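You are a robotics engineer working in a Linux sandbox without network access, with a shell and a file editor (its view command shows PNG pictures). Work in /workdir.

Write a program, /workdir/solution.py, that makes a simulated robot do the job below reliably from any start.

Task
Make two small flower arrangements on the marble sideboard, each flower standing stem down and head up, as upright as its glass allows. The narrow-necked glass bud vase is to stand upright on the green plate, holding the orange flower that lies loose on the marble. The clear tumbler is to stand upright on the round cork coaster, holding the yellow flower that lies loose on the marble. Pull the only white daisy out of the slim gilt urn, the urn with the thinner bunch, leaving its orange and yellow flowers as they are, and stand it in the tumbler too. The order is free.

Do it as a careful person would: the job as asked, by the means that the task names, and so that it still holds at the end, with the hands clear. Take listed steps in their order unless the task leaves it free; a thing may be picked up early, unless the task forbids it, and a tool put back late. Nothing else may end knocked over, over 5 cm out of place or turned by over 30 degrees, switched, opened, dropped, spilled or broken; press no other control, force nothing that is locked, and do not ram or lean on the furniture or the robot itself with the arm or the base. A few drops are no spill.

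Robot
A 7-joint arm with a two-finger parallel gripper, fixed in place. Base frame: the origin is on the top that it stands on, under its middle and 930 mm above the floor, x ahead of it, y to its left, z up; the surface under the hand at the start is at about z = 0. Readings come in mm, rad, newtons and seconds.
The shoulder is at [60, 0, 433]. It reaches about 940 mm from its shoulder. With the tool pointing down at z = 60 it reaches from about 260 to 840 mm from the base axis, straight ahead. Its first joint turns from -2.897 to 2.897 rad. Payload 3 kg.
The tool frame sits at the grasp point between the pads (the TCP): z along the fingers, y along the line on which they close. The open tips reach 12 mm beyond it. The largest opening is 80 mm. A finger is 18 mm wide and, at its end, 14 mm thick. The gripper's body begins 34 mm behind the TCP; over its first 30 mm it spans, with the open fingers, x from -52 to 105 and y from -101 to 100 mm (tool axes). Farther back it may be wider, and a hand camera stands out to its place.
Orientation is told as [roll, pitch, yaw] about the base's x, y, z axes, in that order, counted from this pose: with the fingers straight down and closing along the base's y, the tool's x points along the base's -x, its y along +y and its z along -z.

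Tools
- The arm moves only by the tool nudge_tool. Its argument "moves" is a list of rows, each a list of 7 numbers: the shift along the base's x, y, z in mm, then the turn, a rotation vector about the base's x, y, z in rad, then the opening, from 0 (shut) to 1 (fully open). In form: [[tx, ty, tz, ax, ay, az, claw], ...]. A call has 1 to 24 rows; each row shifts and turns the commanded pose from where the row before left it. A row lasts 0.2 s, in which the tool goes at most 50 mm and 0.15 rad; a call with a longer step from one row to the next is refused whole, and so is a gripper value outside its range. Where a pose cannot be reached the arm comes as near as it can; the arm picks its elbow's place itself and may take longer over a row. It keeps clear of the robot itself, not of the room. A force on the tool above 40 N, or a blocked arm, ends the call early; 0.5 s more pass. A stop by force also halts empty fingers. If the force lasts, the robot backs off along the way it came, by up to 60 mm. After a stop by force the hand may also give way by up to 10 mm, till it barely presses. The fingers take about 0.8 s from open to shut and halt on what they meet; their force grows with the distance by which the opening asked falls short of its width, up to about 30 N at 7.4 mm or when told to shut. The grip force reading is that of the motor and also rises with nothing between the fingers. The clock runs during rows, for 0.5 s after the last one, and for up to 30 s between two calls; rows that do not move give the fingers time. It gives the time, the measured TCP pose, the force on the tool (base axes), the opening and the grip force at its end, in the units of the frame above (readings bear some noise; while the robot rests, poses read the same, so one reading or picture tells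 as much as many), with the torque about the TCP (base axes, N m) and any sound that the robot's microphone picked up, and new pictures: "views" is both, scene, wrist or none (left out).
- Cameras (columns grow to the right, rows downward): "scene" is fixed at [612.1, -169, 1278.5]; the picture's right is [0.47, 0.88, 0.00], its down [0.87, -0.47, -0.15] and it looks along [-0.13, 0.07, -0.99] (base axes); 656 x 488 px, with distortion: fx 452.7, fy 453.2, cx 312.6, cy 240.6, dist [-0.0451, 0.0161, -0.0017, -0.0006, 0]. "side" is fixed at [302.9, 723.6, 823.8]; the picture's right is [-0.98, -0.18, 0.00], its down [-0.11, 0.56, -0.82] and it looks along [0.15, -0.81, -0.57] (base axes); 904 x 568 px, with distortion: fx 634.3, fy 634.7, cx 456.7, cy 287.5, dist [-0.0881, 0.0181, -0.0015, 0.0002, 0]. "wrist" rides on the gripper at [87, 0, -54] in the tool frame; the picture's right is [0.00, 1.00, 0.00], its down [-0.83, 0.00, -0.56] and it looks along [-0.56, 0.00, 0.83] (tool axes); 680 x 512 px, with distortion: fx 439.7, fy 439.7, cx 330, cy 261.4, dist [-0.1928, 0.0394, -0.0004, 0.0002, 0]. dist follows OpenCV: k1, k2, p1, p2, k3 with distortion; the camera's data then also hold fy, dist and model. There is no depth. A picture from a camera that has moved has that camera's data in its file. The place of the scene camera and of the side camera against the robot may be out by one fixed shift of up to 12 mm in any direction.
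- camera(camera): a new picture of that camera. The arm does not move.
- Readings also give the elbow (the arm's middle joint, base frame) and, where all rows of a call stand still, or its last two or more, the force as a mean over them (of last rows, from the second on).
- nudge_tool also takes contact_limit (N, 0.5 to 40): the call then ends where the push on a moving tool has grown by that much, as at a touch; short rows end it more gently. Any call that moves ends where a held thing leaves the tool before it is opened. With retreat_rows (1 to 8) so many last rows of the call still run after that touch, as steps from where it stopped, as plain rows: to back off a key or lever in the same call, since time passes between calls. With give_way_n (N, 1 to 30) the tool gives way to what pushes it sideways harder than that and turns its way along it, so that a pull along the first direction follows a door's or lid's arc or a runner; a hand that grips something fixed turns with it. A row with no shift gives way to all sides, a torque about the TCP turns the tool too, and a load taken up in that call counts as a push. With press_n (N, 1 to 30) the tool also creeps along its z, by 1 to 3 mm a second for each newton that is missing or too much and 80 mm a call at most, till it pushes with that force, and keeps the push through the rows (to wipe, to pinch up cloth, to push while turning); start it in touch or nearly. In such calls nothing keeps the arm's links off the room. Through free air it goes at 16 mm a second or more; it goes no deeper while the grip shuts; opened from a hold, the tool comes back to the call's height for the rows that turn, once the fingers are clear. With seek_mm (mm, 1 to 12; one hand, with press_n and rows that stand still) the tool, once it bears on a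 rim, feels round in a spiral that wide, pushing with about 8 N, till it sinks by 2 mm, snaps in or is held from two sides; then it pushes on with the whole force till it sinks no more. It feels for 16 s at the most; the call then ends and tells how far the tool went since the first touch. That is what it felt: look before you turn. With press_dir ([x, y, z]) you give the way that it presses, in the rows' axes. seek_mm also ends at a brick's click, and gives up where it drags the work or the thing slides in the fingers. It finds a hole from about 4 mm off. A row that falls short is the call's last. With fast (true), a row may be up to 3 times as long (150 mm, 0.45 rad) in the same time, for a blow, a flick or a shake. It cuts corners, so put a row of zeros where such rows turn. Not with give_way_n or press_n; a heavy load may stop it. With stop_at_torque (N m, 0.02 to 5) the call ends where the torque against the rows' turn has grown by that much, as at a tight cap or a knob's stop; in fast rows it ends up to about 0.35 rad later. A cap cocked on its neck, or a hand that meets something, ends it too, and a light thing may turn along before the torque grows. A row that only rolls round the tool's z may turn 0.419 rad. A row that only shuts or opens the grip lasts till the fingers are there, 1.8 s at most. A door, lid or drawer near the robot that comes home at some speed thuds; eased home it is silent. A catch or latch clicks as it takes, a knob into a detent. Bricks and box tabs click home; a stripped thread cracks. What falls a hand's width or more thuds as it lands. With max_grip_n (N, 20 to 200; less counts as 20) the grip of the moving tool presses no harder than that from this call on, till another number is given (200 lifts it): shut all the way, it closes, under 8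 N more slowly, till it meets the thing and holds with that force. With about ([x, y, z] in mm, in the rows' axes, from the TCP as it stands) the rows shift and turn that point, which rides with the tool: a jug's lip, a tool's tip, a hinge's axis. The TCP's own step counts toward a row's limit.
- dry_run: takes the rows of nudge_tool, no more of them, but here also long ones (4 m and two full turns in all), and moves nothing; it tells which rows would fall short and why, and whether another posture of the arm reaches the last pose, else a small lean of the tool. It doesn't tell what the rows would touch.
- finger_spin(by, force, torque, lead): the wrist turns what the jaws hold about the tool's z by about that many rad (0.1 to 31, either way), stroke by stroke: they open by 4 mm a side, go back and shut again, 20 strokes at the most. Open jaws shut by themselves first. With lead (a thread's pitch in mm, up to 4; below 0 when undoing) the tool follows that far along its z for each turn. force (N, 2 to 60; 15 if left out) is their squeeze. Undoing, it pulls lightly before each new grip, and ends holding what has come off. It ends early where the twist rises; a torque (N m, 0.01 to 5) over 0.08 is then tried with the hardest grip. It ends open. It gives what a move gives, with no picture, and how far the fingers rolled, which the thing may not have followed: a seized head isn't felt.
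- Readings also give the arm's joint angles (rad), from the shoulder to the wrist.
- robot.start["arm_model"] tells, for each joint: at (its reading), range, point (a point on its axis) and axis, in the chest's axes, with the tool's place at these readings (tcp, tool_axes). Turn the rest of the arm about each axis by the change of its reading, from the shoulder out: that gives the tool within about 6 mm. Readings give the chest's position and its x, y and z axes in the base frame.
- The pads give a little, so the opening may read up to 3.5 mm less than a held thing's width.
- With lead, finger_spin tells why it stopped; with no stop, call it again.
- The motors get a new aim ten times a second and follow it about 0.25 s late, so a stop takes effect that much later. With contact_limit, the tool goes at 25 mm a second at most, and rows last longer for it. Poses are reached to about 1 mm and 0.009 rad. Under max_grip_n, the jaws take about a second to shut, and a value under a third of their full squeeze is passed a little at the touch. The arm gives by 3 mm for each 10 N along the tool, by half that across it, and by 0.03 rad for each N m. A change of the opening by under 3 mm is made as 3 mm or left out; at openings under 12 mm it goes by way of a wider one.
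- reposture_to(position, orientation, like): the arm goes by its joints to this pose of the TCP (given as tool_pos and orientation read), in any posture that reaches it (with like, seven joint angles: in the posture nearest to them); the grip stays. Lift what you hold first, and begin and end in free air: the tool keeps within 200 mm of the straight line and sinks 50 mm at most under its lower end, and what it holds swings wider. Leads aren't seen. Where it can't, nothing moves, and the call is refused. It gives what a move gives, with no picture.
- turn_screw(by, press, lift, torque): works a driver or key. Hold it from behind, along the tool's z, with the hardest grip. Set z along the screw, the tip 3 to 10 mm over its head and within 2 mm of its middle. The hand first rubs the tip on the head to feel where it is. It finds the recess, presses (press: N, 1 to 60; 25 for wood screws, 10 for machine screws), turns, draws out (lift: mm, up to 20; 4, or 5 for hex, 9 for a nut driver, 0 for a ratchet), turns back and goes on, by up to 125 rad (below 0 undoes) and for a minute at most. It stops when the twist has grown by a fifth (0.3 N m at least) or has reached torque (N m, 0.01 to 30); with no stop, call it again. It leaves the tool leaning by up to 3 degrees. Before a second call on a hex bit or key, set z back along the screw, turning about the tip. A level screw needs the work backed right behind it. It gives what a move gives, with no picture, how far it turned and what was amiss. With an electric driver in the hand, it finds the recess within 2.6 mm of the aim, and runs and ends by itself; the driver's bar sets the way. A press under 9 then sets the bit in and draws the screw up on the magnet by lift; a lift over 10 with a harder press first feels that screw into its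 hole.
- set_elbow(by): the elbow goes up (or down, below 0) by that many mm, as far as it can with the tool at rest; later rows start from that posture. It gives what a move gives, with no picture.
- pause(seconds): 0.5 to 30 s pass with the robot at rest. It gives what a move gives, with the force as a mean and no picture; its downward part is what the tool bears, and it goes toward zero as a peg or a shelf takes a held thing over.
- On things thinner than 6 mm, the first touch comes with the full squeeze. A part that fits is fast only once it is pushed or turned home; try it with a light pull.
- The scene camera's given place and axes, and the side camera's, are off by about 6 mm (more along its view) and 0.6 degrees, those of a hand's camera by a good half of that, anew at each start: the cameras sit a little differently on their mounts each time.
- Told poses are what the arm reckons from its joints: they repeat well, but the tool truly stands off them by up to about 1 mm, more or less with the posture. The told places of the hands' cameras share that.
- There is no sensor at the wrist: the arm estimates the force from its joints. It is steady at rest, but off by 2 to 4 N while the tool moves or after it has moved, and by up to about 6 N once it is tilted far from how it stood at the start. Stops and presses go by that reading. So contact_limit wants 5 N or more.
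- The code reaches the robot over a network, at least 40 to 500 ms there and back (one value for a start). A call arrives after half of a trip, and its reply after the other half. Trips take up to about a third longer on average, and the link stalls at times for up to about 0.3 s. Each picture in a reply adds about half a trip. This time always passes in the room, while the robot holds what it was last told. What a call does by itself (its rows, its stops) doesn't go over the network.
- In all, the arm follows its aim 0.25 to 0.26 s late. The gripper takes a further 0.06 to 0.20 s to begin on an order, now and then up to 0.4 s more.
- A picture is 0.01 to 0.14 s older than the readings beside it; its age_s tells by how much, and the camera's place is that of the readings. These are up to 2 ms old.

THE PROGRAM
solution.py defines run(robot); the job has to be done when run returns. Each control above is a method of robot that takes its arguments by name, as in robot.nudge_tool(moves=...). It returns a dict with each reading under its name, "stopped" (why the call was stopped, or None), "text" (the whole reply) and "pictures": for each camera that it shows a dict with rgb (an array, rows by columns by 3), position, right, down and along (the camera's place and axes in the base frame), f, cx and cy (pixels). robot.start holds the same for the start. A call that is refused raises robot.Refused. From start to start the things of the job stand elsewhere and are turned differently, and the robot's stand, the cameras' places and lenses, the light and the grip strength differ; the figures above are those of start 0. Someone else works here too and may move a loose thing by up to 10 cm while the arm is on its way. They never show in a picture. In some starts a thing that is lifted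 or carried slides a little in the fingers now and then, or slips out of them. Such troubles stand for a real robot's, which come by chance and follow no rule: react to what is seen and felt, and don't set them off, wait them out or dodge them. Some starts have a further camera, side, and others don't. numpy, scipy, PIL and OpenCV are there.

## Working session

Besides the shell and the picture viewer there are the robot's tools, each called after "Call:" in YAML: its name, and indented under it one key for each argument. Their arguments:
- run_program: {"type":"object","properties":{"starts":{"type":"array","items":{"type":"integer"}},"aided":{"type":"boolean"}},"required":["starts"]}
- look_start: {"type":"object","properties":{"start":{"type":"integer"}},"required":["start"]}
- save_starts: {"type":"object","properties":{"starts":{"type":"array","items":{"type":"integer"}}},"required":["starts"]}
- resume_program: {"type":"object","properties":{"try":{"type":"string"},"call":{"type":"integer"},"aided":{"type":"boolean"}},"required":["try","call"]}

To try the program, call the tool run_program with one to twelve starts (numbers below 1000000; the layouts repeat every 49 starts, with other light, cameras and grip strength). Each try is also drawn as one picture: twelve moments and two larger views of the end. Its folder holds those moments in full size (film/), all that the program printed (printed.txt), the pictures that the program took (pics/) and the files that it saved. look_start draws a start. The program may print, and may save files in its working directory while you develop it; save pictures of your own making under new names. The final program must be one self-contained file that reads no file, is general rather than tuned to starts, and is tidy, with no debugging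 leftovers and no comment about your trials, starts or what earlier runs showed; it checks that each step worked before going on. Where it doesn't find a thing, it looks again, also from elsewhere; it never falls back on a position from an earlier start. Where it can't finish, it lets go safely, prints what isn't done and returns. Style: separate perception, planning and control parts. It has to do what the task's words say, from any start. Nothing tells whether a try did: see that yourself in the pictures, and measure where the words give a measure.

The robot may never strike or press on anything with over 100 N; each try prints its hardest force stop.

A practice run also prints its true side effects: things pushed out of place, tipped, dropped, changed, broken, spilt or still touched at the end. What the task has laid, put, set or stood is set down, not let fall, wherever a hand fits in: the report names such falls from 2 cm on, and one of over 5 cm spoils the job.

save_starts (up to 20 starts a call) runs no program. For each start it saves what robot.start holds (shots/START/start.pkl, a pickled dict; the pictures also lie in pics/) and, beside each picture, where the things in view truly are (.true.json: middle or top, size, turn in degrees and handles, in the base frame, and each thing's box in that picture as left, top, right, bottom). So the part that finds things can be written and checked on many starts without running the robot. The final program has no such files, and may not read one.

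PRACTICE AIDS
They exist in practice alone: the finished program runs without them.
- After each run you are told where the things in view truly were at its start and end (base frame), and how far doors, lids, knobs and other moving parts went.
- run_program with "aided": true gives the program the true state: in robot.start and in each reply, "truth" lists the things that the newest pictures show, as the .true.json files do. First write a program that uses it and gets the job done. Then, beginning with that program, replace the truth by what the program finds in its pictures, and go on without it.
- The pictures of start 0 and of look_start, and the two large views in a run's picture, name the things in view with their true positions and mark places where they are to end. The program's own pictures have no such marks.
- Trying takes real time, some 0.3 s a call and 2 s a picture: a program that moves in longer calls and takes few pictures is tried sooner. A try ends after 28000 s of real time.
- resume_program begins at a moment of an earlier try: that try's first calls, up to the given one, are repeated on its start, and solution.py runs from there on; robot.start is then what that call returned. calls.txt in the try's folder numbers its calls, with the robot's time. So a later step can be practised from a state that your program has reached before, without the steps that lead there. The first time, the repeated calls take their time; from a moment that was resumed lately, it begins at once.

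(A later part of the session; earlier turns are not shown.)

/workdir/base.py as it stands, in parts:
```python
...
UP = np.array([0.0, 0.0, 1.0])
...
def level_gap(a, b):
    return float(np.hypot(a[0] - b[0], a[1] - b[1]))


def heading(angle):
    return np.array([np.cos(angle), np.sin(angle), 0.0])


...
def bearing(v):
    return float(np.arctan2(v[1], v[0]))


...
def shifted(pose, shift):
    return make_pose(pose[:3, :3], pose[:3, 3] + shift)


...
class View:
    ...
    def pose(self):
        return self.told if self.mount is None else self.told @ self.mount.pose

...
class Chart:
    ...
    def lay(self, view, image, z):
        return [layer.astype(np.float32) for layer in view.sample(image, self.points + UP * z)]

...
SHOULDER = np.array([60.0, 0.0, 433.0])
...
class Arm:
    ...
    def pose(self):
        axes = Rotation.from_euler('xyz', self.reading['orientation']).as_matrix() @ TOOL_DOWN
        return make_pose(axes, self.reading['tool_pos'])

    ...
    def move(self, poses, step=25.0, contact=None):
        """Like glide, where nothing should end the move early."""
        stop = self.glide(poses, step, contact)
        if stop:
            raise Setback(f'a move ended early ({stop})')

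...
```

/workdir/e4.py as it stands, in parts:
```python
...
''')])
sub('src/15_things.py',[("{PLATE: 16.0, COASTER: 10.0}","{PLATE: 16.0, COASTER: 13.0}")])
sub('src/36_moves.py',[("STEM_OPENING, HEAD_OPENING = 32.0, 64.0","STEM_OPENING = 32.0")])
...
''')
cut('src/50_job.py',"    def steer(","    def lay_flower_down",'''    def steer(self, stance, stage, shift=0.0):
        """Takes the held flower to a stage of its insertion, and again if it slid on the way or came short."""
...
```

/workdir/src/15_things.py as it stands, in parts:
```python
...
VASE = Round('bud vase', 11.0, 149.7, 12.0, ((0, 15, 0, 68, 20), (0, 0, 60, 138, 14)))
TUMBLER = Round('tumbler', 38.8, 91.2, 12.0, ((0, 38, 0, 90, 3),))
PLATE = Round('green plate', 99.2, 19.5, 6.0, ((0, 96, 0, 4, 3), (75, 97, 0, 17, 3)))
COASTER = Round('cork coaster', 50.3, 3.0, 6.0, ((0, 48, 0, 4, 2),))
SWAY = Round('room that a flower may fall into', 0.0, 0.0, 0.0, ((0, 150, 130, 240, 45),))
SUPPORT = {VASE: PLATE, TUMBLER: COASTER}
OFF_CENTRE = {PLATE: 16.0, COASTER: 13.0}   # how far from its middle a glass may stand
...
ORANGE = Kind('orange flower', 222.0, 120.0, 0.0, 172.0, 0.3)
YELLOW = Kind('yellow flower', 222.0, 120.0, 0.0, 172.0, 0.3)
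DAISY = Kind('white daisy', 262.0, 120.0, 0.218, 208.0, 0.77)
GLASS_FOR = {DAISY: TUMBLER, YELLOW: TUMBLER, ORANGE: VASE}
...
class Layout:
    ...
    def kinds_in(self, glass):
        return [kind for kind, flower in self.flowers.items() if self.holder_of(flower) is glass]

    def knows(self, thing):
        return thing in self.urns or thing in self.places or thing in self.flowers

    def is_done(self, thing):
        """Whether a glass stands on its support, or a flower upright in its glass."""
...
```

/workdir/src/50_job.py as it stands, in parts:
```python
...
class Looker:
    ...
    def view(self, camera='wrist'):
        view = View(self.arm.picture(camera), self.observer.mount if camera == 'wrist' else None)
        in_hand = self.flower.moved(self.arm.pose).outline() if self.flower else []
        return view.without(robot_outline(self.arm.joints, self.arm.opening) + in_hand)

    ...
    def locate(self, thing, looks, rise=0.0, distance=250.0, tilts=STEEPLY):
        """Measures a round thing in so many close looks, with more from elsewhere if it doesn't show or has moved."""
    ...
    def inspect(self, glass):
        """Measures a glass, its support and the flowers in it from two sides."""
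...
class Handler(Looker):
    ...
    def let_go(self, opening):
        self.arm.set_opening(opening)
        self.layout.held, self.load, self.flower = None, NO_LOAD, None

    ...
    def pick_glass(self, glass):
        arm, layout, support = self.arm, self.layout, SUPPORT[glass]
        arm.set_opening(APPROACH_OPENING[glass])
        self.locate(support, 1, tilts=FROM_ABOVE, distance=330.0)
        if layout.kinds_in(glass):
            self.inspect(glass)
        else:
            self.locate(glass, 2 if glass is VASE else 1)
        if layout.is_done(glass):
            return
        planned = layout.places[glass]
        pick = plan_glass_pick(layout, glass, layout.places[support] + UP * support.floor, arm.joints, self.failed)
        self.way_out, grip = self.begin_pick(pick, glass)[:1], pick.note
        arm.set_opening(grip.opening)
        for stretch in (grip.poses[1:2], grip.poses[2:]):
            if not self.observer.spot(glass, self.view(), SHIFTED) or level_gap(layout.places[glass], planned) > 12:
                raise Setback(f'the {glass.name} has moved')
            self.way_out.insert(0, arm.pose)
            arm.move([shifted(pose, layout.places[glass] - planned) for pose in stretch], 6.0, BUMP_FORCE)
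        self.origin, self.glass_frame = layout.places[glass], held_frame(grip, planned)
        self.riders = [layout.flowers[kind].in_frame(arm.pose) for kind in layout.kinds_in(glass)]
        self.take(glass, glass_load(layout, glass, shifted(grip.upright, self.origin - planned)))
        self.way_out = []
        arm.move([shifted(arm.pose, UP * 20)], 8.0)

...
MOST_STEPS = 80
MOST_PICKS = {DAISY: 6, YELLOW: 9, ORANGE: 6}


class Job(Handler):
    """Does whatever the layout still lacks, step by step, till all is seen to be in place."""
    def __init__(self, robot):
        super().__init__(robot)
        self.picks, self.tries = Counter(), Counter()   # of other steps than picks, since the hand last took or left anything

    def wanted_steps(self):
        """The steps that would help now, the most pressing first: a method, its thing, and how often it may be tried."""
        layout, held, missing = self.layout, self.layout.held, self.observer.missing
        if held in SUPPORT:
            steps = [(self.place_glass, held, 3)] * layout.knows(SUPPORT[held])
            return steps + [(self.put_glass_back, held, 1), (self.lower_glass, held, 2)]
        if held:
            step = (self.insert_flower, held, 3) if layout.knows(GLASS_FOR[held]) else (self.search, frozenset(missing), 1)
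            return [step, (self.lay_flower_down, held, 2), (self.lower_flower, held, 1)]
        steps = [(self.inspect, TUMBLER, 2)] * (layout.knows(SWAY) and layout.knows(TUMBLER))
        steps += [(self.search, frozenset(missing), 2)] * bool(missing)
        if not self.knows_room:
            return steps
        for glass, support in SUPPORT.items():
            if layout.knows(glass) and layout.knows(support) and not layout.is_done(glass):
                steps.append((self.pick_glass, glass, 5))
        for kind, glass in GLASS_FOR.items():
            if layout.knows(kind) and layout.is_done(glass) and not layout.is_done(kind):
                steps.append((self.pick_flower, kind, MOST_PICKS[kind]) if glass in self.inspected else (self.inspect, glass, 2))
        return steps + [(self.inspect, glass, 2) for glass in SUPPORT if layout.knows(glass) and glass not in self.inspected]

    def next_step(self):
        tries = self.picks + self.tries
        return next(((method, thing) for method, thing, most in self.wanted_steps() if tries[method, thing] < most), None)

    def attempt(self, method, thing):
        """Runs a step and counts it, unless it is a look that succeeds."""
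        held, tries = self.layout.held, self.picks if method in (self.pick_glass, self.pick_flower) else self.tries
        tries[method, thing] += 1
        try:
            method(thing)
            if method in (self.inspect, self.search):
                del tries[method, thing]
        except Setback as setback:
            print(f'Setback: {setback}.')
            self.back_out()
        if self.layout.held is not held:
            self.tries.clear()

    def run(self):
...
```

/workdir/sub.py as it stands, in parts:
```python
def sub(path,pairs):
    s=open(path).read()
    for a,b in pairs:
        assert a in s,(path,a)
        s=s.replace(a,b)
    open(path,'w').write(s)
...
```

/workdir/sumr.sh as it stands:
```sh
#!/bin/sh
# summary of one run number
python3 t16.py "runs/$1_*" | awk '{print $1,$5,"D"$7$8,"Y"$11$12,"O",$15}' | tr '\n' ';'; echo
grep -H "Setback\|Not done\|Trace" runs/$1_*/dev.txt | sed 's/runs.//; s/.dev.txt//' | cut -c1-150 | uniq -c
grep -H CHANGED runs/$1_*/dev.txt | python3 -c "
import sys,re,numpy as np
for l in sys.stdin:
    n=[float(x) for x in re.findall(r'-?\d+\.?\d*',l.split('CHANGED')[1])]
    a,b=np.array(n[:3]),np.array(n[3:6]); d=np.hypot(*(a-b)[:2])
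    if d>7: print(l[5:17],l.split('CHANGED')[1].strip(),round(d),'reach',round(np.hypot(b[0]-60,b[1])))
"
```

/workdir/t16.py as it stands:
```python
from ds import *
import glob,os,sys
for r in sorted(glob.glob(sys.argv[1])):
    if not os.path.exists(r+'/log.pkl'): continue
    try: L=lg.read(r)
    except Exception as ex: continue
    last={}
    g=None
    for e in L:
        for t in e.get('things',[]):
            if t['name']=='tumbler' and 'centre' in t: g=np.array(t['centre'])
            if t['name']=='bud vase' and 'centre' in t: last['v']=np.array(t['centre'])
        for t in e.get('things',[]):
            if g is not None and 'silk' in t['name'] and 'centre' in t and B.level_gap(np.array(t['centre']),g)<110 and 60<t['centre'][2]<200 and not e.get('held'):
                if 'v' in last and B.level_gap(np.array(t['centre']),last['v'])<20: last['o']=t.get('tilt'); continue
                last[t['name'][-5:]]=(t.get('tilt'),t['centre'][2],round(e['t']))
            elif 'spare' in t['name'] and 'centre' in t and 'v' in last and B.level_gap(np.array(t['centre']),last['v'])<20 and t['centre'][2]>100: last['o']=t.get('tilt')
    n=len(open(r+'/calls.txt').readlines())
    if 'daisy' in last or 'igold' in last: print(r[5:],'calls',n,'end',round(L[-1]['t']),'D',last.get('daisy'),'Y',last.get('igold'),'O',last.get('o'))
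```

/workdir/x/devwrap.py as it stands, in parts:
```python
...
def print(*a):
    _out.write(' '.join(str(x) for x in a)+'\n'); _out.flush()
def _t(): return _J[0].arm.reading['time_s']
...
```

```bash
cd /workdir && cat > e.py <<'EOF'
from sub import *
sub('src/15_things.py',[('SUPPORT = {VASE: PLATE, TUMBLER: COASTER}','SUPPORT = {TUMBLER: COASTER, VASE: PLATE}')])
sub('src/50_job.py',[
('''        if layout.kinds_in(glass):
            self.inspect(glass)
        else:
            self.locate(glass, 2 if glass is VASE else 1)
        if layout.is_done(glass):''','''        self.inspect(glass)
        if layout.is_done(glass):'''),
('''MOST_PICKS = {DAISY: 6, YELLOW: 9, ORANGE: 6}
''','''MOST_TAKES = {TUMBLER: 5, VASE: 5, DAISY: 6, YELLOW: 8, ORANGE: 6}
'''),
('''        self.picks, self.tries = Counter(), Counter()   # of other steps than picks, since the hand last took or left anything
''','''        self.takes = Counter()      # how often each thing was in the hand
        self.tries = Counter()      # of each step, since the hand last took or left anything
'''),
('''        for glass, support in SUPPORT.items():
            if layout.knows(glass) and layout.knows(support) and not layout.is_done(glass):
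                steps.append((self.pick_glass, glass, 5))
        for kind, glass in GLASS_FOR.items():
            if layout.knows(kind) and layout.is_done(glass) and not layout.is_done(kind):
                steps.append((self.pick_flower, kind, MOST_PICKS[kind]) if glass in self.inspected else (self.inspect, glass, 2))
''','''        to_take = [thing for thing, most in MOST_TAKES.items()
                   if layout.knows(thing) and not layout.is_done(thing) and self.takes[thing] < most]
        steps += [(self.pick_glass, glass, 5) for glass, support in SUPPORT.items() if glass in to_take and layout.knows(support)]
        steps += [(self.pick_flower, kind, 5) if glass in self.inspected else (self.inspect, glass, 2)
                  for kind, glass in GLASS_FOR.items() if kind in to_take and layout.is_done(glass)]
'''),
('''        tries = self.picks + self.tries
        return next(((method, thing) for method, thing, most in self.wanted_steps() if tries[method, thing] < most), None)
''','''        return next(((method, thing) for method, thing, most in self.wanted_steps() if self.tries[method, thing] < most), None)
'''),
('''        held, tries = self.layout.held, self.picks if method in (self.pick_glass, self.pick_flower) else self.tries
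        tries[method, thing] += 1
''','''        held = self.layout.held
        self.tries[method, thing] += 1
'''),
("                del tries[method, thing]","                del self.tries[method, thing]"),
('''            self.tries.clear()
''','''            self.takes[self.layout.held] += 1
            self.tries.clear()
'''),
])
EOF
python3 e.py; cat > x/far.py <<'EOF'

_plain=plain_grips
def run(robot):
    global plain_grips
    j=Job(robot); arm=j.arm; lay=j.layout
    try:
        j.attempt(j.search,None)
        plain_grips=lambda glass,foot: ()
        for _ in range(3):
            if not lay.held: j.attempt(j.pick_glass,TUMBLER)
        plain_grips=_plain
        j.view('scene'); j.view()
        away=heading(bearing(arm.pose[:3,2])); far=np.random.default_rng(int(abs(j.origin[0]))).uniform(898,918)
        d=away*(far-level_gap(j.origin,SHOULDER))
        arm.move([shifted(arm.pose,d)],8.0); arm.move([shifted(arm.pose,-UP*20)],4.0)
        j.let_go(80.0); arm.move([shifted(arm.pose,away*24)],3.0); arm.move([shifted(arm.pose,UP*35),shifted(arm.pose,UP*60-away*25)],5.0)
        lay.places[TUMBLER]=j.origin+d; j.view('scene'); print('# far',far)
        for _ in range(8):
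            step=j.next_step()
            if step is None or step[1] in GLASS_FOR or lay.is_done(TUMBLER): break
            j.attempt(*step)
        j.view('scene')
    except Exception: print(traceback.format_exc())
    finally: print('END t',_t()); pickle.dump(_log,open('log.pkl','wb'))
EOF
./build.sh x/far.py
```

```text
(no output)
```

Call:
run_program:
  starts: [9,14,28,46,7,35]
  aided: true

```text
start 9: the program ran to its end; ended at 165 s after 83 calls; force stops 0; side effects: none; picture: runs/039_start9/film.png
truly, at the start (base frame, mm): spare silk marigold middle [328.0, -351.0, 13.0], turned 135.0 degrees; bud vase top [149.0, -462.0, 12.0], turned 144.0 degrees; bud vase middle [149.0, -462.0, 75.0], turned 144.0 degrees; side plate top [523.0, -445.0, 6.0], turned -76.0 degrees; tumbler middle [598.0, -676.0, 46.0], turned 84.0 degrees; coaster top [361.0, -597.0, 6.0], turned -134.0 degrees; silk daisy middle [3.0, -335.0, 319.0], turned 135.0 degrees; tumbler top [598.0, -676.0, 12.0], turned 84.0 degrees; spare silk marigold middle [243.0, -266.0, 13.0], turned 135.0 degrees; silk marigold middle [92.0, -364.0, 289.0], turned 135.0 degrees; silk marigold middle [51.0, -303.0, 278.0], turned 135.0 degrees; silk marigold middle [83.0, -402.0, 288.0], turned 135.0 degrees; silk marigold middle [69.0, -322.0, 251.0], turned 135.0 degrees
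truly, at the end (base frame, mm): spare silk marigold middle [328.0, -351.0, 13.0], turned 135.0 degrees; bud vase top [149.0, -462.0, 12.0], turned 144.0 degrees; bud vase middle [149.0, -462.0, 75.0], turned 144.0 degrees; side plate top [523.0, -445.0, 6.0], turned -76.0 degrees; tumbler middle [361.0, -597.0, 52.0], turned 58.0 degrees; coaster top [361.0, -597.0, 6.0], turned -134.0 degrees; silk daisy middle [3.0, -335.0, 319.0], turned 135.0 degrees; tumbler top [361.0, -597.0, 18.0], turned 58.0 degrees; spare silk marigold middle [243.0, -266.0, 13.0], turned 135.0 degrees; coaster middle [361.0, -597.0, 3.0], turned -134.0 degrees; side plate middle [523.0, -445.0, 10.0], turned -76.0 degrees; silk marigold middle [95.0, -401.0, 251.0], turned 135.0 degrees; silk marigold middle [65.0, -434.0, 251.0], turned 135.0 degrees; silver drawer middle [478.0, -583.0, -116.0], slid to 0.0 (shut 0.0, open 400.0); silk marigold middle [21.0, -472.0, 254.0], turned 135.0 degrees; silk marigold middle [83.0, -402.0, 288.0], turned 135.0 degrees
truly, parts that move: crystal drop turns from -50 (shut) to 50 (open) degrees: 0 at the start, 0 to 0 on the way, 0 at the end; silver drawer slides from 0 (shut) to 400 (open) mm: 0 at the start, 0 to 0 on the way, 0 at the end; drawer key turns from 0 (shut) to 90 (open) degrees: -0 at the start, -0 to -0 on the way, -0 at the end

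start 14: the program ran to its end; ended at 120 s after 60 calls; force stops 0; side effects: none; picture: runs/039_start14/film.png
truly, at the start (base frame, mm): spare silk marigold middle [328.0, -351.0, 13.0], turned 135.0 degrees; bud vase top [192.0, -482.0, 12.0], turned 177.0 degrees; bud vase middle [192.0, -482.0, 75.0], turned 177.0 degrees; side plate top [506.0, -438.0, 6.0], turned -109.0 degrees; tumbler middle [559.0, -689.0, 46.0], turned -12.0 degrees; coaster top [378.0, -641.0, 6.0], turned -154.0 degrees; silk daisy middle [3.0, -335.0, 319.0], turned 135.0 degrees; spare silk marigold middle [243.0, -266.0, 13.0], turned 135.0 degrees; silk marigold middle [83.0, -402.0, 288.0], turned 135.0 degrees; silk marigold middle [92.0, -364.0, 289.0], turned 135.0 degrees; silk marigold middle [43.0, -456.0, 282.0], turned 135.0 degrees; silk marigold middle [51.0, -303.0, 278.0], turned 135.0 degrees; silk marigold middle [-1.0, -469.0, 285.0], turned 135.0 degrees; silk marigold middle [95.0, -401.0, 251.0], turned 135.0 degrees; silk marigold middle [65.0, -434.0, 251.0], turned 135.0 degrees; silk marigold middle [69.0, -322.0, 251.0], turned 135.0 degrees
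truly, at the end (base frame, mm): spare silk marigold middle [328.0, -351.0, 13.0], turned 135.0 degrees; bud vase top [192.0, -482.0, 12.0], turned 177.0 degrees; bud vase middle [192.0, -482.0, 75.0], turned 177.0 degrees; side plate top [506.0, -438.0, 6.0], turned -109.0 degrees; tumbler middle [378.0, -641.0, 52.0], turned -12.0 degrees; coaster top [378.0, -642.0, 6.0], turned -154.0 degrees; silk daisy middle [3.0, -335.0, 319.0], turned 135.0 degrees; tumbler top [378.0, -641.0, 18.0], turned -12.0 degrees; spare silk marigold middle [243.0, -266.0, 13.0], turned 135.0 degrees; coaster middle [378.0, -642.0, 3.0], turned -154.0 degrees; side plate middle [506.0, -438.0, 10.0], turned -109.0 degrees; silk daisy middle [614.0, -818.0, 253.0], turned 135.0 degrees; silk marigold middle [565.0, -870.0, 254.0], turned 135.0 degrees; silk marigold middle [95.0, -401.0, 251.0], turned 135.0 degrees; silk marigold middle [65.0, -434.0, 251.0], turned 135.0 degrees; silk marigold middle [636.0, -790.0, 275.0], turned 135.0 degrees
truly, parts that move: drawer key turns from 0 (shut) to 90 (open) degrees: -0 at the start, -0 to -0 on the way, -0 at the end

start 28: the program ran to its end; ended at 121 s after 65 calls; force stops 0; side effects: none; picture: runs/039_start28/film.png
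truly, at the start (base frame, mm): spare silk marigold middle [328.0, -351.0, 13.0], turned 135.0 degrees; bud vase top [163.0, -442.0, 12.0], turned -91.0 degrees; bud vase middle [163.0, -442.0, 75.0], turned -91.0 degrees; side plate top [502.0, -457.0, 6.0], turned 145.0 degrees; tumbler middle [543.0, -721.0, 46.0], turned -30.0 degrees; coaster top [360.0, -599.0, 6.0], turned -3.0 degrees; silk daisy middle [3.0, -335.0, 319.0], turned 135.0 degrees; tumbler top [543.0, -721.0, 12.0], turned -30.0 degrees; spare silk marigold middle [243.0, -266.0, 13.0], turned 135.0 degrees; silk marigold middle [92.0, -364.0, 289.0], turned 135.0 degrees; silk marigold middle [51.0, -303.0, 278.0], turned 135.0 degrees; silk marigold middle [83.0, -402.0, 288.0], turned 135.0 degrees; silk marigold middle [69.0, -322.0, 251.0], turned 135.0 degrees
truly, at the end (base frame, mm): spare silk marigold middle [328.0, -351.0, 13.0], turned 135.0 degrees; bud vase top [163.0, -442.0, 12.0], turned -91.0 degrees; bud vase middle [163.0, -442.0, 75.0], turned -91.0 degrees; side plate top [502.0, -457.0, 6.0], turned 145.0 degrees; tumbler middle [362.0, -599.0, 52.0], turned -30.0 degrees; coaster top [360.0, -599.0, 6.0], turned -3.0 degrees; silk daisy middle [3.0, -335.0, 319.0], turned 135.0 degrees; tumbler top [362.0, -599.0, 18.0], turned -30.0 degrees; spare silk marigold middle [243.0, -266.0, 13.0], turned 135.0 degrees; coaster middle [360.0, -599.0, 3.0], turned -3.0 degrees; side plate middle [502.0, -457.0, 10.0], turned 145.0 degrees; silk marigold middle [95.0, -401.0, 251.0], turned 135.0 degrees; silk marigold middle [65.0, -434.0, 251.0], turned 135.0 degrees; silk marigold middle [83.0, -402.0, 288.0], turned 135.0 degrees; silk marigold middle [21.0, -472.0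, 254.0], turned 135.0 degrees; silk marigold middle [43.0, -456.0, 282.0], turned 135.0 degrees
truly, parts that move: crystal drop turns from -50 (shut) to 50 (open) degrees: 0 at the start, 0 to 0 on the way, 0 at the end; drawer key turns from 0 (shut) to 90 (open) degrees: -0 at the start, -0 to -0 on the way, -0 at the end

start 46: the program ran to its end; ended at 159 s after 80 calls; force stops 0; side effects: none; picture: runs/039_start46/film.png
truly, at the start (base frame, mm): spare silk marigold middle [328.0, -351.0, 13.0], turned 135.0 degrees; bud vase top [188.0, -519.0, 12.0], turned 40.0 degrees; bud vase middle [188.0, -519.0, 75.0], turned 40.0 degrees; side plate top [519.0, -450.0, 6.0], turned -48.0 degrees; tumbler middle [510.0, -726.0, 46.0], turned 178.0 degrees; coaster top [354.0, -612.0, 6.0], turned -129.0 degrees; silk daisy middle [3.0, -335.0, 319.0], turned 135.0 degrees; tumbler top [510.0, -726.0, 12.0], turned 178.0 degrees; spare silk marigold middle [243.0, -266.0, 13.0], turned 135.0 degrees; silk marigold middle [-1.0, -469.0, 285.0], turned 135.0 degrees; silk marigold middle [-56.0, -449.0, 288.0], turned 135.0 degrees; silk marigold middle [83.0, -402.0, 288.0], turned 135.0 degrees; silk marigold middle [43.0, -456.0, 282.0], turned 135.0 degrees; silk marigold middle [-82.0, -390.0, 283.0], turned 135.0 degrees; silk marigold middle [92.0, -364.0, 289.0], turned 135.0 degrees; silk marigold middle [-78.0, -349.0, 281.0], turned 135.0 degrees
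truly, at the end (base frame, mm): spare silk marigold middle [328.0, -351.0, 13.0], turned 135.0 degrees; bud vase top [188.0, -519.0, 12.0], turned 40.0 degrees; bud vase middle [188.0, -519.0, 75.0], turned 40.0 degrees; side plate top [519.0, -450.0, 6.0], turned -48.0 degrees; tumbler middle [354.0, -612.0, 52.0], turned 174.0 degrees; coaster top [354.0, -612.0, 6.0], turned -129.0 degrees; silk daisy middle [3.0, -335.0, 319.0], turned 135.0 degrees; tumbler top [354.0, -612.0, 18.0], turned 174.0 degrees; spare silk marigold middle [243.0, -266.0, 13.0], turned 135.0 degrees; coaster middle [354.0, -612.0, 3.0], turned -129.0 degrees; side plate middle [519.0, -450.0, 10.0], turned -48.0 degrees; silver drawer middle [478.0, -583.0, -116.0], slid to 0.0 (shut 0.0, open 400.0); silk marigold middle [95.0, -401.0, 251.0], turned 135.0 degrees; silk marigold middle [65.0, -434.0, 251.0], turned 135.0 degrees; silk daisy middle [614.0, -818.0, 253.0], turned 135.0 degrees; silk marigold middle [83.0, -402.0, 288.0], turned 135.0 degrees
truly, parts that move: crystal drop turns from -50 (shut) to 50 (open) degrees: 0 at the start, 0 to 0 on the way, 0 at the end; silver drawer slides from 0 (shut) to 400 (open) mm: 0 at the start, 0 to 0 on the way, 0 at the end; drawer key turns from 0 (shut) to 90 (open) degrees: -0 at the start, -0 to -0 on the way, -0 at the end

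start 7: the program ran to its end; ended at 114 s after 70 calls; force stops 0; side effects: none; picture: runs/039_start7/film.png
truly, at the start (base frame, mm): spare silk marigold middle [328.0, -351.0, 13.0], turned 135.0 degrees; bud vase top [176.0, -457.0, 12.0], turned 62.0 degrees; bud vase middle [176.0, -457.0, 75.0], turned 62.0 degrees; side plate top [603.0, -508.0, 6.0], turned -127.0 degrees; tumbler middle [503.0, -714.0, 46.0], turned 149.0 degrees; coaster top [331.0, -618.0, 6.0], turned -98.0 degrees; silk daisy middle [3.0, -335.0, 319.0], turned 135.0 degrees; tumbler top [503.0, -714.0, 12.0], turned 149.0 degrees; spare silk marigold middle [243.0, -266.0, 13.0], turned 135.0 degrees; silk marigold middle [92.0, -364.0, 289.0], turned 135.0 degrees; silk marigold middle [83.0, -402.0, 288.0], turned 135.0 degrees; silk marigold middle [51.0, -303.0, 278.0], turned 135.0 degrees; silk marigold middle [43.0, -456.0, 282.0], turned 135.0 degrees; silk marigold middle [95.0, -401.0, 251.0], turned 135.0 degrees; silk marigold middle [69.0, -322.0, 251.0], turned 135.0 degrees; silk marigold middle [65.0, -434.0, 251.0], turned 135.0 degrees
truly, at the end (base frame, mm): spare silk marigold middle [328.0, -351.0, 13.0], turned 135.0 degrees; bud vase top [176.0, -457.0, 12.0], turned 62.0 degrees; bud vase middle [176.0, -457.0, 75.0], turned 62.0 degrees; side plate top [603.0, -508.0, 6.0], turned -127.0 degrees; tumbler middle [331.0, -619.0, 52.0], turned 148.0 degrees; coaster top [331.0, -618.0, 6.0], turned -98.0 degrees; silk daisy middle [3.0, -335.0, 319.0], turned 135.0 degrees; tumbler top [331.0, -619.0, 18.0], turned 148.0 degrees; spare silk marigold middle [243.0, -266.0, 13.0], turned 135.0 degrees; coaster middle [331.0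, -618.0, 3.0], turned -98.0 degrees; silk marigold middle [95.0, -401.0, 251.0], turned 135.0 degrees; silk marigold middle [65.0, -434.0, 251.0], turned 135.0 degrees; silver drawer middle [478.0, -583.0, -116.0], slid to 0.0 (shut 0.0, open 400.0); silk marigold middle [21.0, -472.0, 254.0], turned 135.0 degrees; silk marigold middle [83.0, -402.0, 288.0], turned 135.0 degrees; side plate middle [603.0, -508.0, 10.0], turned -127.0 degrees
truly, parts that move: silver drawer slides from 0 (shut) to 400 (open) mm: 0 at the start, 0 to 0 on the way, 0 at the end; drawer key turns from 0 (shut) to 90 (open) degrees: -0 at the start, -0 to -0 on the way, -0 at the end

start 35: the program ran to its end; ended at 129 s after 76 calls; force stops 0; side effects: none; picture: runs/039_start35/film.png
truly, at the start (base frame, mm): spare silk marigold middle [328.0, -351.0, 13.0], turned 135.0 degrees; bud vase top [224.0, -521.0, 12.0], turned -10.0 degrees; bud vase middle [224.0, -521.0, 75.0], turned -10.0 degrees; side plate top [493.0, -435.0, 6.0], turned 164.0 degrees; tumbler middle [542.0, -667.0, 46.0], turned -151.0 degrees; coaster top [315.0, -632.0, 6.0], turned -116.0 degrees; silk daisy middle [3.0, -335.0, 319.0], turned 135.0 degrees; tumbler top [542.0, -667.0, 12.0], turned -151.0 degrees; spare silk marigold middle [243.0, -266.0, 13.0], turned 135.0 degrees; silk marigold middle [92.0, -364.0, 289.0], turned 135.0 degrees; silk marigold middle [83.0, -402.0, 288.0], turned 135.0 degrees; silk marigold middle [51.0, -303.0, 278.0], turned 135.0 degrees; silk marigold middle [43.0, -456.0, 282.0], turned 135.0 degrees; silk marigold middle [69.0, -322.0, 251.0], turned 135.0 degrees; silk marigold middle [95.0, -401.0, 251.0], turned 135.0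 degrees; silk marigold middle [-26.0, -303.0, 287.0], turned 135.0 degrees
truly, at the end (base frame, mm): spare silk marigold middle [328.0, -351.0, 13.0], turned 135.0 degrees; bud vase top [224.0, -521.0, 12.0], turned -10.0 degrees; bud vase middle [224.0, -521.0, 75.0], turned -10.0 degrees; side plate top [493.0, -435.0, 6.0], turned 164.0 degrees; tumbler middle [315.0, -632.0, 52.0], turned 138.0 degrees; coaster top [315.0, -632.0, 6.0], turned -116.0 degrees; silk daisy middle [3.0, -335.0, 319.0], turned 135.0 degrees; tumbler top [315.0, -632.0, 18.0], turned 138.0 degrees; spare silk marigold middle [243.0, -266.0, 13.0], turned 135.0 degrees; coaster middle [315.0, -632.0, 3.0], turned -116.0 degrees; side plate middle [493.0, -435.0, 10.0], turned 164.0 degrees; silver drawer middle [478.0, -583.0, -116.0], slid to 0.0 (shut 0.0, open 400.0); silk marigold middle [95.0, -401.0, 251.0], turned 135.0 degrees; silk marigold middle [65.0, -434.0, 251.0], turned 135.0 degrees; silk daisy middle [614.0, -818.0, 253.0], turned 135.0 degrees; silk marigold middle [21.0, -472.0, 254.0], turned 135.0 degrees
truly, parts that move: silver drawer slides from 0 (shut) to 400 (open) mm: 0 at the start, 0 to 0 on the way, 0 at the end; drawer key turns from 0 (shut) to 90 (open) degrees: -0 at the start, -0 to -0 on the way, -0 at the end
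```

```bash
cd /workdir && ./sumr.sh 039; ls runs | tail -20; wc -l src/*.py; cat build.sh
```

```text
      1 039_start35:Setback: the tumbler has moved.
      1 039_start46:Setback: the tumbler has moved.
      1 039_start9:Setback: the tumbler has moved.
039_start14/ tumbler [ 532. -665.   74.] -> [ 604. -729.   46.] 0 96 reach 910
039_start28/ tumbler [ 523. -691.   74.] -> [ 563. -751.   46.] 0 72 reach 904
039_start35/ tumbler [ 542. -667.   46.] -> [ 623. -710.   46.] 0 92 reach 906
039_start46/ tumbler [ 498. -692.   74.] -> [ 524. -772.   46.] 0 84 reach 901
039_start7/d tumbler [ 490. -680.   74.] -> [ 522. -772.   46.] 0 97 reach 900
039_start9/d tumbler [ 570. -653.   74.] -> [ 633. -705.   46.] 0 82 reach 908
039_start9/d tumbler [ 633. -705.   46.] -> [ 621. -642.   46.] 0 64 reach 853
037_start31
037_start32
037_start33
037_start35
037_start36
037_start37
037_start38
037_start39
037_start40
037_start41
037_start42
038_start21
038_start45
038_start9
039_start14
039_start28
039_start35
039_start46
039_start7
039_start9
    20 src/00_head.py
   114 src/10_geometry.py
   188 src/15_things.py
   208 src/20_camera.py
   158 src/22_rounds.py
   167 src/24_flowers.py
    97 src/26_held.py
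   155 src/28_observer.py
   112 src/30_arm.py
   173 src/32_room.py
   236 src/34_search.py
   355 src/36_moves.py
    93 src/40_control.py
   423 src/50_job.py
  2499 total
#!/bin/sh
cd /workdir; cat src/[0-9]*.py > base.py
if [ "$1" = final ]; then cp base.py solution.py; else cat base.py x/devwrap.py $1 > solution.py; fi
python3 -c "import ast;ast.parse(open('solution.py').read())"
```

```bash
cd /workdir && for d in runs/039_*; do echo "== $d"; cat $d/printed.txt | tail -5; grep -v "^ *call\|^\[" $d/dev.txt | cut -c1-200 | head -40; done
```

```text
== runs/039_start14
   [0 __init__<__init__] t 1 open 80.1
search  t 1 cpu 0 mount [0. 0. 0. 0. 0. 0.]
   [1 surveys<search] t 9 open 80.1
   [2 surveys<search] t 10 open 80.1
   [3 surveys<search] t 14 open 80.1
      spot green plate False [ 505.4 -431.8    0. ] err [-0.6  6.2]
      spot cork coaster True [ 380.5 -635.3    0. ] err [2.5 5.7]
      spot bud vase False [ 193.3 -476.2   -0. ] err [1.3 5.8]
      spot tumbler False [ 558.6 -681.4    0. ] err [-0.4  7.6]
      match white daisy slim urn 3 0.10 0.71 tilt 0.9 tip [-6.  14.6  0. ] true tilt 1 off [ -1.8 -25.5 -20.5]
      match yellow flower tumbler 3 0.32 0.00 tilt 34.0 tip [ 30.2 -10.7   0. ] 
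      match orange flower bud vase 3 0.20 0.00 tilt 11.7 tip [ -3.1 -24.8   0. ] 
      match orange flower None 3 0.70 0.62 tilt 84.8 tip [ 164.3 -340.5    2.5] true tilt 85 off [ 2.9  5.1 -0.2]
      match yellow flower None 3 0.69 0.68 tilt 84.8 tip [ 249.3 -426.6    2.5] true tilt 85 off [ 1.8  5.2 -0.2]
pick_glass tumbler t 14 cpu 4 mount [0. 0. 0. 0. 0. 0.]
   [4 look<locate] t 27 open 36.1
      spot cork coaster True [ 379.7 -638.5    0. ] err [1.7 2.5]
   [5 look<locate] t 30 open 36.1
      spot tumbler True [ 558.4 -688.4    0. ] err [-0.6  0.6]
   [6 look<locate] t 38 open 36.1
      spot tumbler True [ 559. -689.    0.] err [-0.  0.]
      begin take the tumbler cost 5.0 posture off 0.01
   [7 pick_glass] t 44 open 80.1
      spot tumbler True [ 559. -689.    0.] err [ 0. -0.]
   [8 pick_glass] t 48 open 80.1
      spot tumbler True [ 559.1 -689.2    0. ] err [ 0.1 -0.2]
   [9 ] t 56 open 4.6
      true in hand [-0.  34.5 38.7] tilt 35
   [10 ] t 57 open 4.6
      true in hand [-0.1 34.6 38.7] tilt 35
   [11 ] t 72 open 80.1
      CHANGED tumbler [ 532. -665.   74.] -> [ 604. -729.   46.] 0
# far 914.5354165906513
pick_glass tumbler t 72 cpu 5 mount [-0.1  0.4  1.  -0.2  0.2  0.1]
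   [12 look<locate] t 77 open 36.1
      spot cork coaster True [ 378.  -641.2    0. ] err [-0.  -0.2]
   [13 look<locate] t 80 open 36.1
      spot tumbler True [ 603.7 -728.9   -0. ] err [-0.3  0.1]
   [14 look<locate] t 85 open 36.1
      spot tumbler True [ 603.8 -729.1   -0. ] err [-0.2 -0.1]
== runs/039_start28
   [0 __init__<__init__] t 1 open 80.1
search  t 1 cpu 1 mount [0. 0. 0. 0. 0. 0.]
   [1 surveys<search] t 11 open 80.1
   [2 surveys<search] t 12 open 80.1
   [3 surveys<search] t 15 open 80.1
      spot green plate False [ 502.4 -460.3    0. ] err [ 0.4 -3.3]
      spot cork coaster True [ 359.7 -601.    -0. ] err [-0.3 -2. ]
      spot bud vase False [ 165.5 -443.8    0. ] err [ 2.5 -1.8]
      spot tumbler False [ 543.9 -722.3    0. ] err [ 0.9 -1.3]
      match white daisy slim urn 3 0.01 0.70 tilt 0.9 tip [-2.7 18.   0. ] true tilt 1 off [ -5.6 -29.1 -20.5]
      match yellow flower tumbler 3 0.19 0.00 tilt 36.7 tip [  8.2 -26.8   0. ] 
      match orange flower bud vase 3 0.17 0.00 tilt 11.4 tip [  0.6 -25.    0. ] 
      match orange flower None 3 0.48 0.52 tilt 84.8 tip [ 164.8 -350.4    2.5] true tilt 85 off [ 1.1 -2.5 -0.2]
      match yellow flower None 3 0.49 0.51 tilt 84.8 tip [ 248.2 -432.8    2.5] true tilt 85 off [ 0.8 -1.1 -0.2]
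pick_glass tumbler t 15 cpu 4 mount [0. 0. 0. 0. 0. 0.]
   [4 look<locate] t 26 open 36.4
      spot cork coaster True [ 358.2 -599.3   -0. ] err [-1.8 -0.3]
   [5 look<locate] t 30 open 36.4
      spot tumbler True [ 540.7 -719.3    0. ] err [-2.3  1.7]
   [6 look<locate] t 36 open 36.4
      spot tumbler True [ 543.4 -720.     0. ] err [0.4 1. ]
      begin take the tumbler cost 5.0 posture off 0.05
   [7 pick_glass] t 43 open 79.8
      spot tumbler True [ 543.2 -719.9    0. ] err [0.2 1.1]
   [8 pick_glass] t 46 open 79.8
      spot tumbler True [ 543.4 -720.1    0. ] err [0.4 0.9]
   [9 ] t 54 open 4.9
      true in hand [  0.5 -35.2  39.1] tilt 35
   [10 ] t 56 open 4.9
      true in hand [  0.4 -35.3  39.2] tilt 35
   [11 ] t 69 open 80.1
      CHANGED tumbler [ 523. -691.   74.] -> [ 563. -751.   46.] 0
# far 907.2959973718737
pick_glass tumbler t 69 cpu 5 mount [-0.3 -2.3 -3.2 -0.  -0.1  0.1]
   [12 look<locate] t 76 open 35.6
      spot cork coaster True [ 360.7 -597.5   -0. ] err [0.7 1.5]
   [13 look<locate] t 82 open 35.6
      spot tumbler True [ 563.  -749.6   -0. ] err [-0.   1.4]
   [14 look<locate] t 86 open 35.6
      spot tumbler True [ 562.8 -750.    -0. ] err [-0.2  1. ]
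== runs/039_start35
   [0 __init__<__init__] t 1 open 80.1
search  t 1 cpu 0 mount [0. 0. 0. 0. 0. 0.]
   [1 surveys<search] t 8 open 80.1
   [2 surveys<search] t 8 open 80.1
   [3 surveys<search] t 11 open 80.1
      spot green plate False [ 492.4 -437.5    0. ] err [-0.6 -2.5]
      spot cork coaster True [ 314.9 -634.9    0. ] err [-0.1 -2.9]
      spot bud vase True [ 224.1 -526.3    0. ] err [ 0.1 -5.3]
      spot tumbler False [ 544.9 -675.3    0. ] err [ 2.9 -8.3]
      match white daisy slim urn 3 0.12 0.70 tilt 0.9 tip [-7.4 16.3  0. ] true tilt 1 off [ -7.3 -28.  -20.5]
      match yellow flower tumbler 3 0.20 0.00 tilt 35.0 tip [  8.5 -21.    0. ] 
      match orange flower bud vase 3 0.12 0.00 tilt 11.8 tip [ 10.4 -22.8   0. ] 
      match orange flower None 3 0.79 0.59 tilt 84.8 tip [ 162.5 -350.1    2.5] true tilt 85 off [ 0.4 -3.7 -0.2]
      match yellow flower None 3 0.78 0.56 tilt 84.8 tip [ 248.  -435.2    2.5] true tilt 85 off [ 1.  -4.  -0.2]
pick_glass tumbler t 11 cpu 4 mount [ 1.4  0.2  1.6 -0.   0.2 -0. ]
   [4 look<locate] t 21 open 36.4
      spot cork coaster True [ 314.5 -636.3    0. ] err [-0.5 -4.3]
   [5 look<locate] t 24 open 36.4
      spot tumbler True [ 542.2 -668.5    0. ] err [ 0.2 -1.5]
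   [6 look<locate] t 32 open 36.4
      spot tumbler True [ 541.7 -667.2    0. ] err [-0.3 -0.2]
      begin take the tumbler cost 4.9 posture off 0.01
   [7 pick_glass] t 38 open 80.1
      CHANGED tumbler [ 542. -667.   46.] -> [ 623. -710.   46.] 0
      spot tumbler False [ 541.7 -667.2    0. ] err [-81.3  42.8]
Setback: the tumbler has moved.
pick_glass tumbler t 40 cpu 5 mount [ 0.  -0.1  4.1  0.1 -0.  -0.1]
   [8 look<locate] t 45 open 36.4
      spot cork coaster True [ 314.7 -632.8    0. ] err [-0.3 -0.8]
   [9 look<locate] t 49 open 36.4
      spot tumbler True [ 623.2 -710.6   -0. ] err [ 0.2 -0.6]
   [10 look<locate] t 57 open 36.4
      spot tumbler True [ 623.3 -710.3   -0. ] err [ 0.3 -0.3]
      begin take the tumbler cost 6.8 posture off 0.04
   [11 pick_glass] t 61 open 80.1
      spot tumbler True [ 623.  -710.1   -0. ] err [ 0.  -0.1]
   [12 pick_glass] t 64 open 80.1
      spot tumbler True [ 623.1 -709.9   -0. ] err [0.1 0.1]
   [13 ] t 71 open 4.2
      true in hand [ -1.  -34.7  38.9] tilt 35
== runs/039_start46
   [0 __init__<__init__] t 1 open 79.9
search  t 1 cpu 0 mount [0. 0. 0. 0. 0. 0.]
   [1 surveys<search] t 9 open 79.9
   [2 surveys<search] t 10 open 79.9
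   [3 surveys<search] t 13 open 79.9
      spot green plate False [ 517.2 -447.3    0. ] err [-1.8  2.7]
      spot cork coaster True [ 354.1 -608.5    0. ] err [0.1 3.5]
      spot bud vase False [ 187.6 -516.9    0. ] err [-0.4  2.1]
      spot tumbler False [ 510.3 -722.9    0. ] err [0.3 3.1]
      match white daisy slim urn 3 0.01 0.69 tilt 0.9 tip [-2.4 14.2  0. ] true tilt 1 off [ -2.5 -24.4 -20.5]
      match yellow flower tumbler 3 0.15 0.00 tilt 36.4 tip [  5.2 -28.2   0. ] 
      match orange flower bud vase 3 0.09 0.00 tilt 8.9 tip [ -8.5 -23.5   0. ] 
      match orange flower None 3 0.63 0.56 tilt 84.8 tip [ 161.3 -344.4    2.5] true tilt 85 off [-1.5  2.7 -0.2]
      match yellow flower None 3 0.62 0.49 tilt 84.8 tip [ 246.5 -428.8    2.5] true tilt 85 off [-1.3  3.3 -0.2]
pick_glass tumbler t 13 cpu 4 mount [0. 0. 0. 0. 0. 0.]
   [4 look<locate] t 25 open 36.2
      spot cork coaster True [ 355.  -609.1    0. ] err [1.  2.9]
   [5 look<locate] t 29 open 36.2
      spot tumbler True [ 511.  -723.7    0. ] err [1.  2.3]
   [6 look<locate] t 39 open 36.2
      spot tumbler True [ 510.1 -725.8    0. ] err [0.1 0.2]
      begin take the tumbler cost 5.0 posture off 0.08
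   [7 pick_glass] t 48 open 79.9
      spot tumbler True [ 510.1 -725.9    0. ] err [0.1 0.1]
   [8 pick_glass] t 52 open 79.9
      spot tumbler False [ 510.1 -725.9    0. ] err [0.1 0.1]
Setback: the tumbler has moved.
pick_glass tumbler t 54 cpu 5 mount [ 2.4  0.4  1.9 -0.1 -0.   0. ]
   [9 look<locate] t 61 open 35.4
      spot cork coaster True [ 354.4 -611.6    0. ] err [0.4 0.4]
   [10 look<locate] t 65 open 35.4
      spot tumbler True [ 510.  -725.9    0. ] err [-0.   0.1]
   [11 look<locate] t 76 open 35.4
      spot tumbler True [ 510.  -725.8    0. ] err [-0.   0.2]
      begin take the tumbler cost 5.0 posture off 0.08
   [12 pick_glass] t 81 open 79.9
      spot tumbler True [ 510.  -725.8    0. ] err [-0.   0.2]
   [13 pick_glass] t 85 open 79.9
      spot tumbler True [ 510.  -725.8    0. ] err [0.  0.2]
   [14 ] t 92 open 3.8
== runs/039_start7
   [0 __init__<__init__] t 1 open 79.9
search  t 1 cpu 0 mount [0. 0. 0. 0. 0. 0.]
   [1 surveys<search] t 9 open 79.9
   [2 surveys<search] t 10 open 79.9
   [3 surveys<search] t 13 open 79.9
      spot green plate False [ 608.5 -502.7    0. ] err [5.5 5.3]
      spot cork coaster True [ 338.1 -615.8    0. ] err [7.1 2.2]
      spot bud vase False [ 179.7 -452.9    0. ] err [3.7 4.1]
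      spot tumbler False [ 508.4 -708.9    0. ] err [5.4 5.1]
      match white daisy slim urn 3 0.07 0.70 tilt 0.9 tip [-4.2 14.9  0. ] true tilt 1 off [  2.7 -28.  -20.5]
      match yellow flower tumbler 3 0.22 0.00 tilt 35.0 tip [ 28.2 -15.2   0. ] 
      match orange flower bud vase 3 0.15 0.00 tilt 9.9 tip [  7.3 -23.9   0. ] 
      match orange flower None 3 0.32 0.51 tilt 84.8 tip [ 166.9 -340.4    2.5] true tilt 85 off [ 4.6  6.3 -0.2]
      match yellow flower None 3 0.29 0.50 tilt 84.8 tip [ 252.5 -424.8    2.5] true tilt 85 off [ 4.9  7.  -0.2]
pick_glass tumbler t 13 cpu 4 mount [0. 0. 0. 0. 0. 0.]
   [4 look<locate] t 24 open 35.9
      spot cork coaster True [ 336.  -619.5    0. ] err [ 5.  -1.5]
   [5 look<locate] t 27 open 35.9
      spot tumbler True [ 506.5 -716.3    0. ] err [ 3.5 -2.3]
   [6 look<locate] t 35 open 35.9
      spot tumbler True [ 503. -714.    0.] err [ 0. -0.]
      begin take the tumbler cost 5.0 posture off 0.06
   [7 pick_glass] t 39 open 79.9
      spot tumbler True [ 503.2 -714.2    0. ] err [ 0.2 -0.2]
   [8 pick_glass] t 42 open 79.9
      spot tumbler True [ 503. -714.    0.] err [ 0. -0.]
   [9 ] t 49 open 3.2
      true in hand [  0.6 -34.8  38.6] tilt 35
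   [10 ] t 50 open 3.2
      true in hand [  0.6 -34.8  38.6] tilt 35
   [11 ] t 64 open 79.9
      CHANGED tumbler [ 490. -680.   74.] -> [ 522. -772.   46.] 0
# far 906.2321622607323
pick_glass tumbler t 64 cpu 5 mount [-3.   2.3  4.9 -0.3  0.2  0. ]
   [12 look<locate] t 72 open 36.2
      spot cork coaster True [ 330.5 -618.4    0. ] err [-0.5 -0.4]
   [13 look<locate] t 78 open 36.2
      spot tumbler True [ 521.4 -772.4   -0. ] err [-0.6 -0.4]
   [14 look<locate] t 83 open 36.2
      spot tumbler True [ 521.7 -772.5   -0. ] err [-0.3 -0.5]
== runs/039_start9
   [0 __init__<__init__] t 1 open 80.1
search  t 1 cpu 1 mount [0. 0. 0. 0. 0. 0.]
   [1 surveys<search] t 14 open 80.1
   [2 surveys<search] t 15 open 80.1
   [3 surveys<search] t 18 open 80.1
      spot green plate False [ 525.  -448.3    0. ] err [ 2.  -3.3]
      spot cork coaster True [ 362.  -600.6   -0. ] err [ 1.  -3.6]
      spot bud vase False [ 152.8 -465.    -0. ] err [ 3.8 -3. ]
      spot tumbler False [ 601.5 -677.9    0. ] err [ 3.5 -1.9]
      match white daisy slim urn 3 -0.05 0.69 tilt 0.9 tip [ 2.5 19.3  0. ] true tilt 1 off [  2.  -30.7 -20.5]
      match yellow flower tumbler 3 0.20 0.00 tilt 35.9 tip [ 29.4 -12.6   0. ] 
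      match orange flower bud vase 3 0.15 0.00 tilt 12.1 tip [ -3.2 -24.8   0. ] 
      match orange flower None 3 0.57 0.55 tilt 84.8 tip [ 249.9 -434.1    2.5] true tilt 85 off [ 2.3 -2.2 -0.2]
      match yellow flower None 3 0.54 0.00 tilt 84.8 tip [ 321.3 -196.6    2.5] 
   [4 look<surveys] t 25 open 80.1
   [5 look<surveys] t 32 open 80.1
      match yellow flower tumbler 2 0.00 0.00 tilt 20.7 tip [17.4  5.8  0. ] 
      match yellow flower None 2 0.33 0.62 tilt 84.8 tip [ 163.4 -347.4    2.5] true tilt 85 off [ 1.  -0.8 -0.2]
pick_glass tumbler t 32 cpu 6 mount [0. 0. 0. 0. 0. 0.]
   [6 look<locate] t 40 open 35.4
      spot cork coaster True [ 358.7 -596.6   -0. ] err [-2.3  0.4]
   [7 look<locate] t 44 open 35.4
      spot tumbler True [ 597.5 -673.8    0. ] err [-0.5  2.2]
   [8 look<locate] t 52 open 35.4
      spot tumbler True [ 597.4 -675.5    0. ] err [-0.6  0.5]
      begin take the tumbler cost 5.0 posture off 0.02
   [9 pick_glass] t 61 open 80.1
      spot tumbler True [ 597.2 -675.6    0. ] err [-0.8  0.4]
   [10 pick_glass] t 64 open 80.1
      spot tumbler True [ 597.2 -675.7    0. ] err [-0.8  0.3]
   [11 ] t 73 open 4.5
      true in hand [ 0.6 35.3 39. ] tilt 34
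   [12 ] t 74 open 4.5
      true in hand [ 0.5 35.2 39. ] tilt 34
   [13 ] t 89 open 80.1
      CHANGED tumbler [ 570. -653.   74.] -> [ 633. -705.   46.] 0
# far 913.0846262867005
pick_glass tumbler t 89 cpu 7 mount [-1.4 -2.1 -1.9 -0.1 -0.2  0.1]
   [14 look<locate] t 95 open 36.0
      spot cork coaster True [ 360.1 -596.9   -0. ] err [-0.9  0.1]
```

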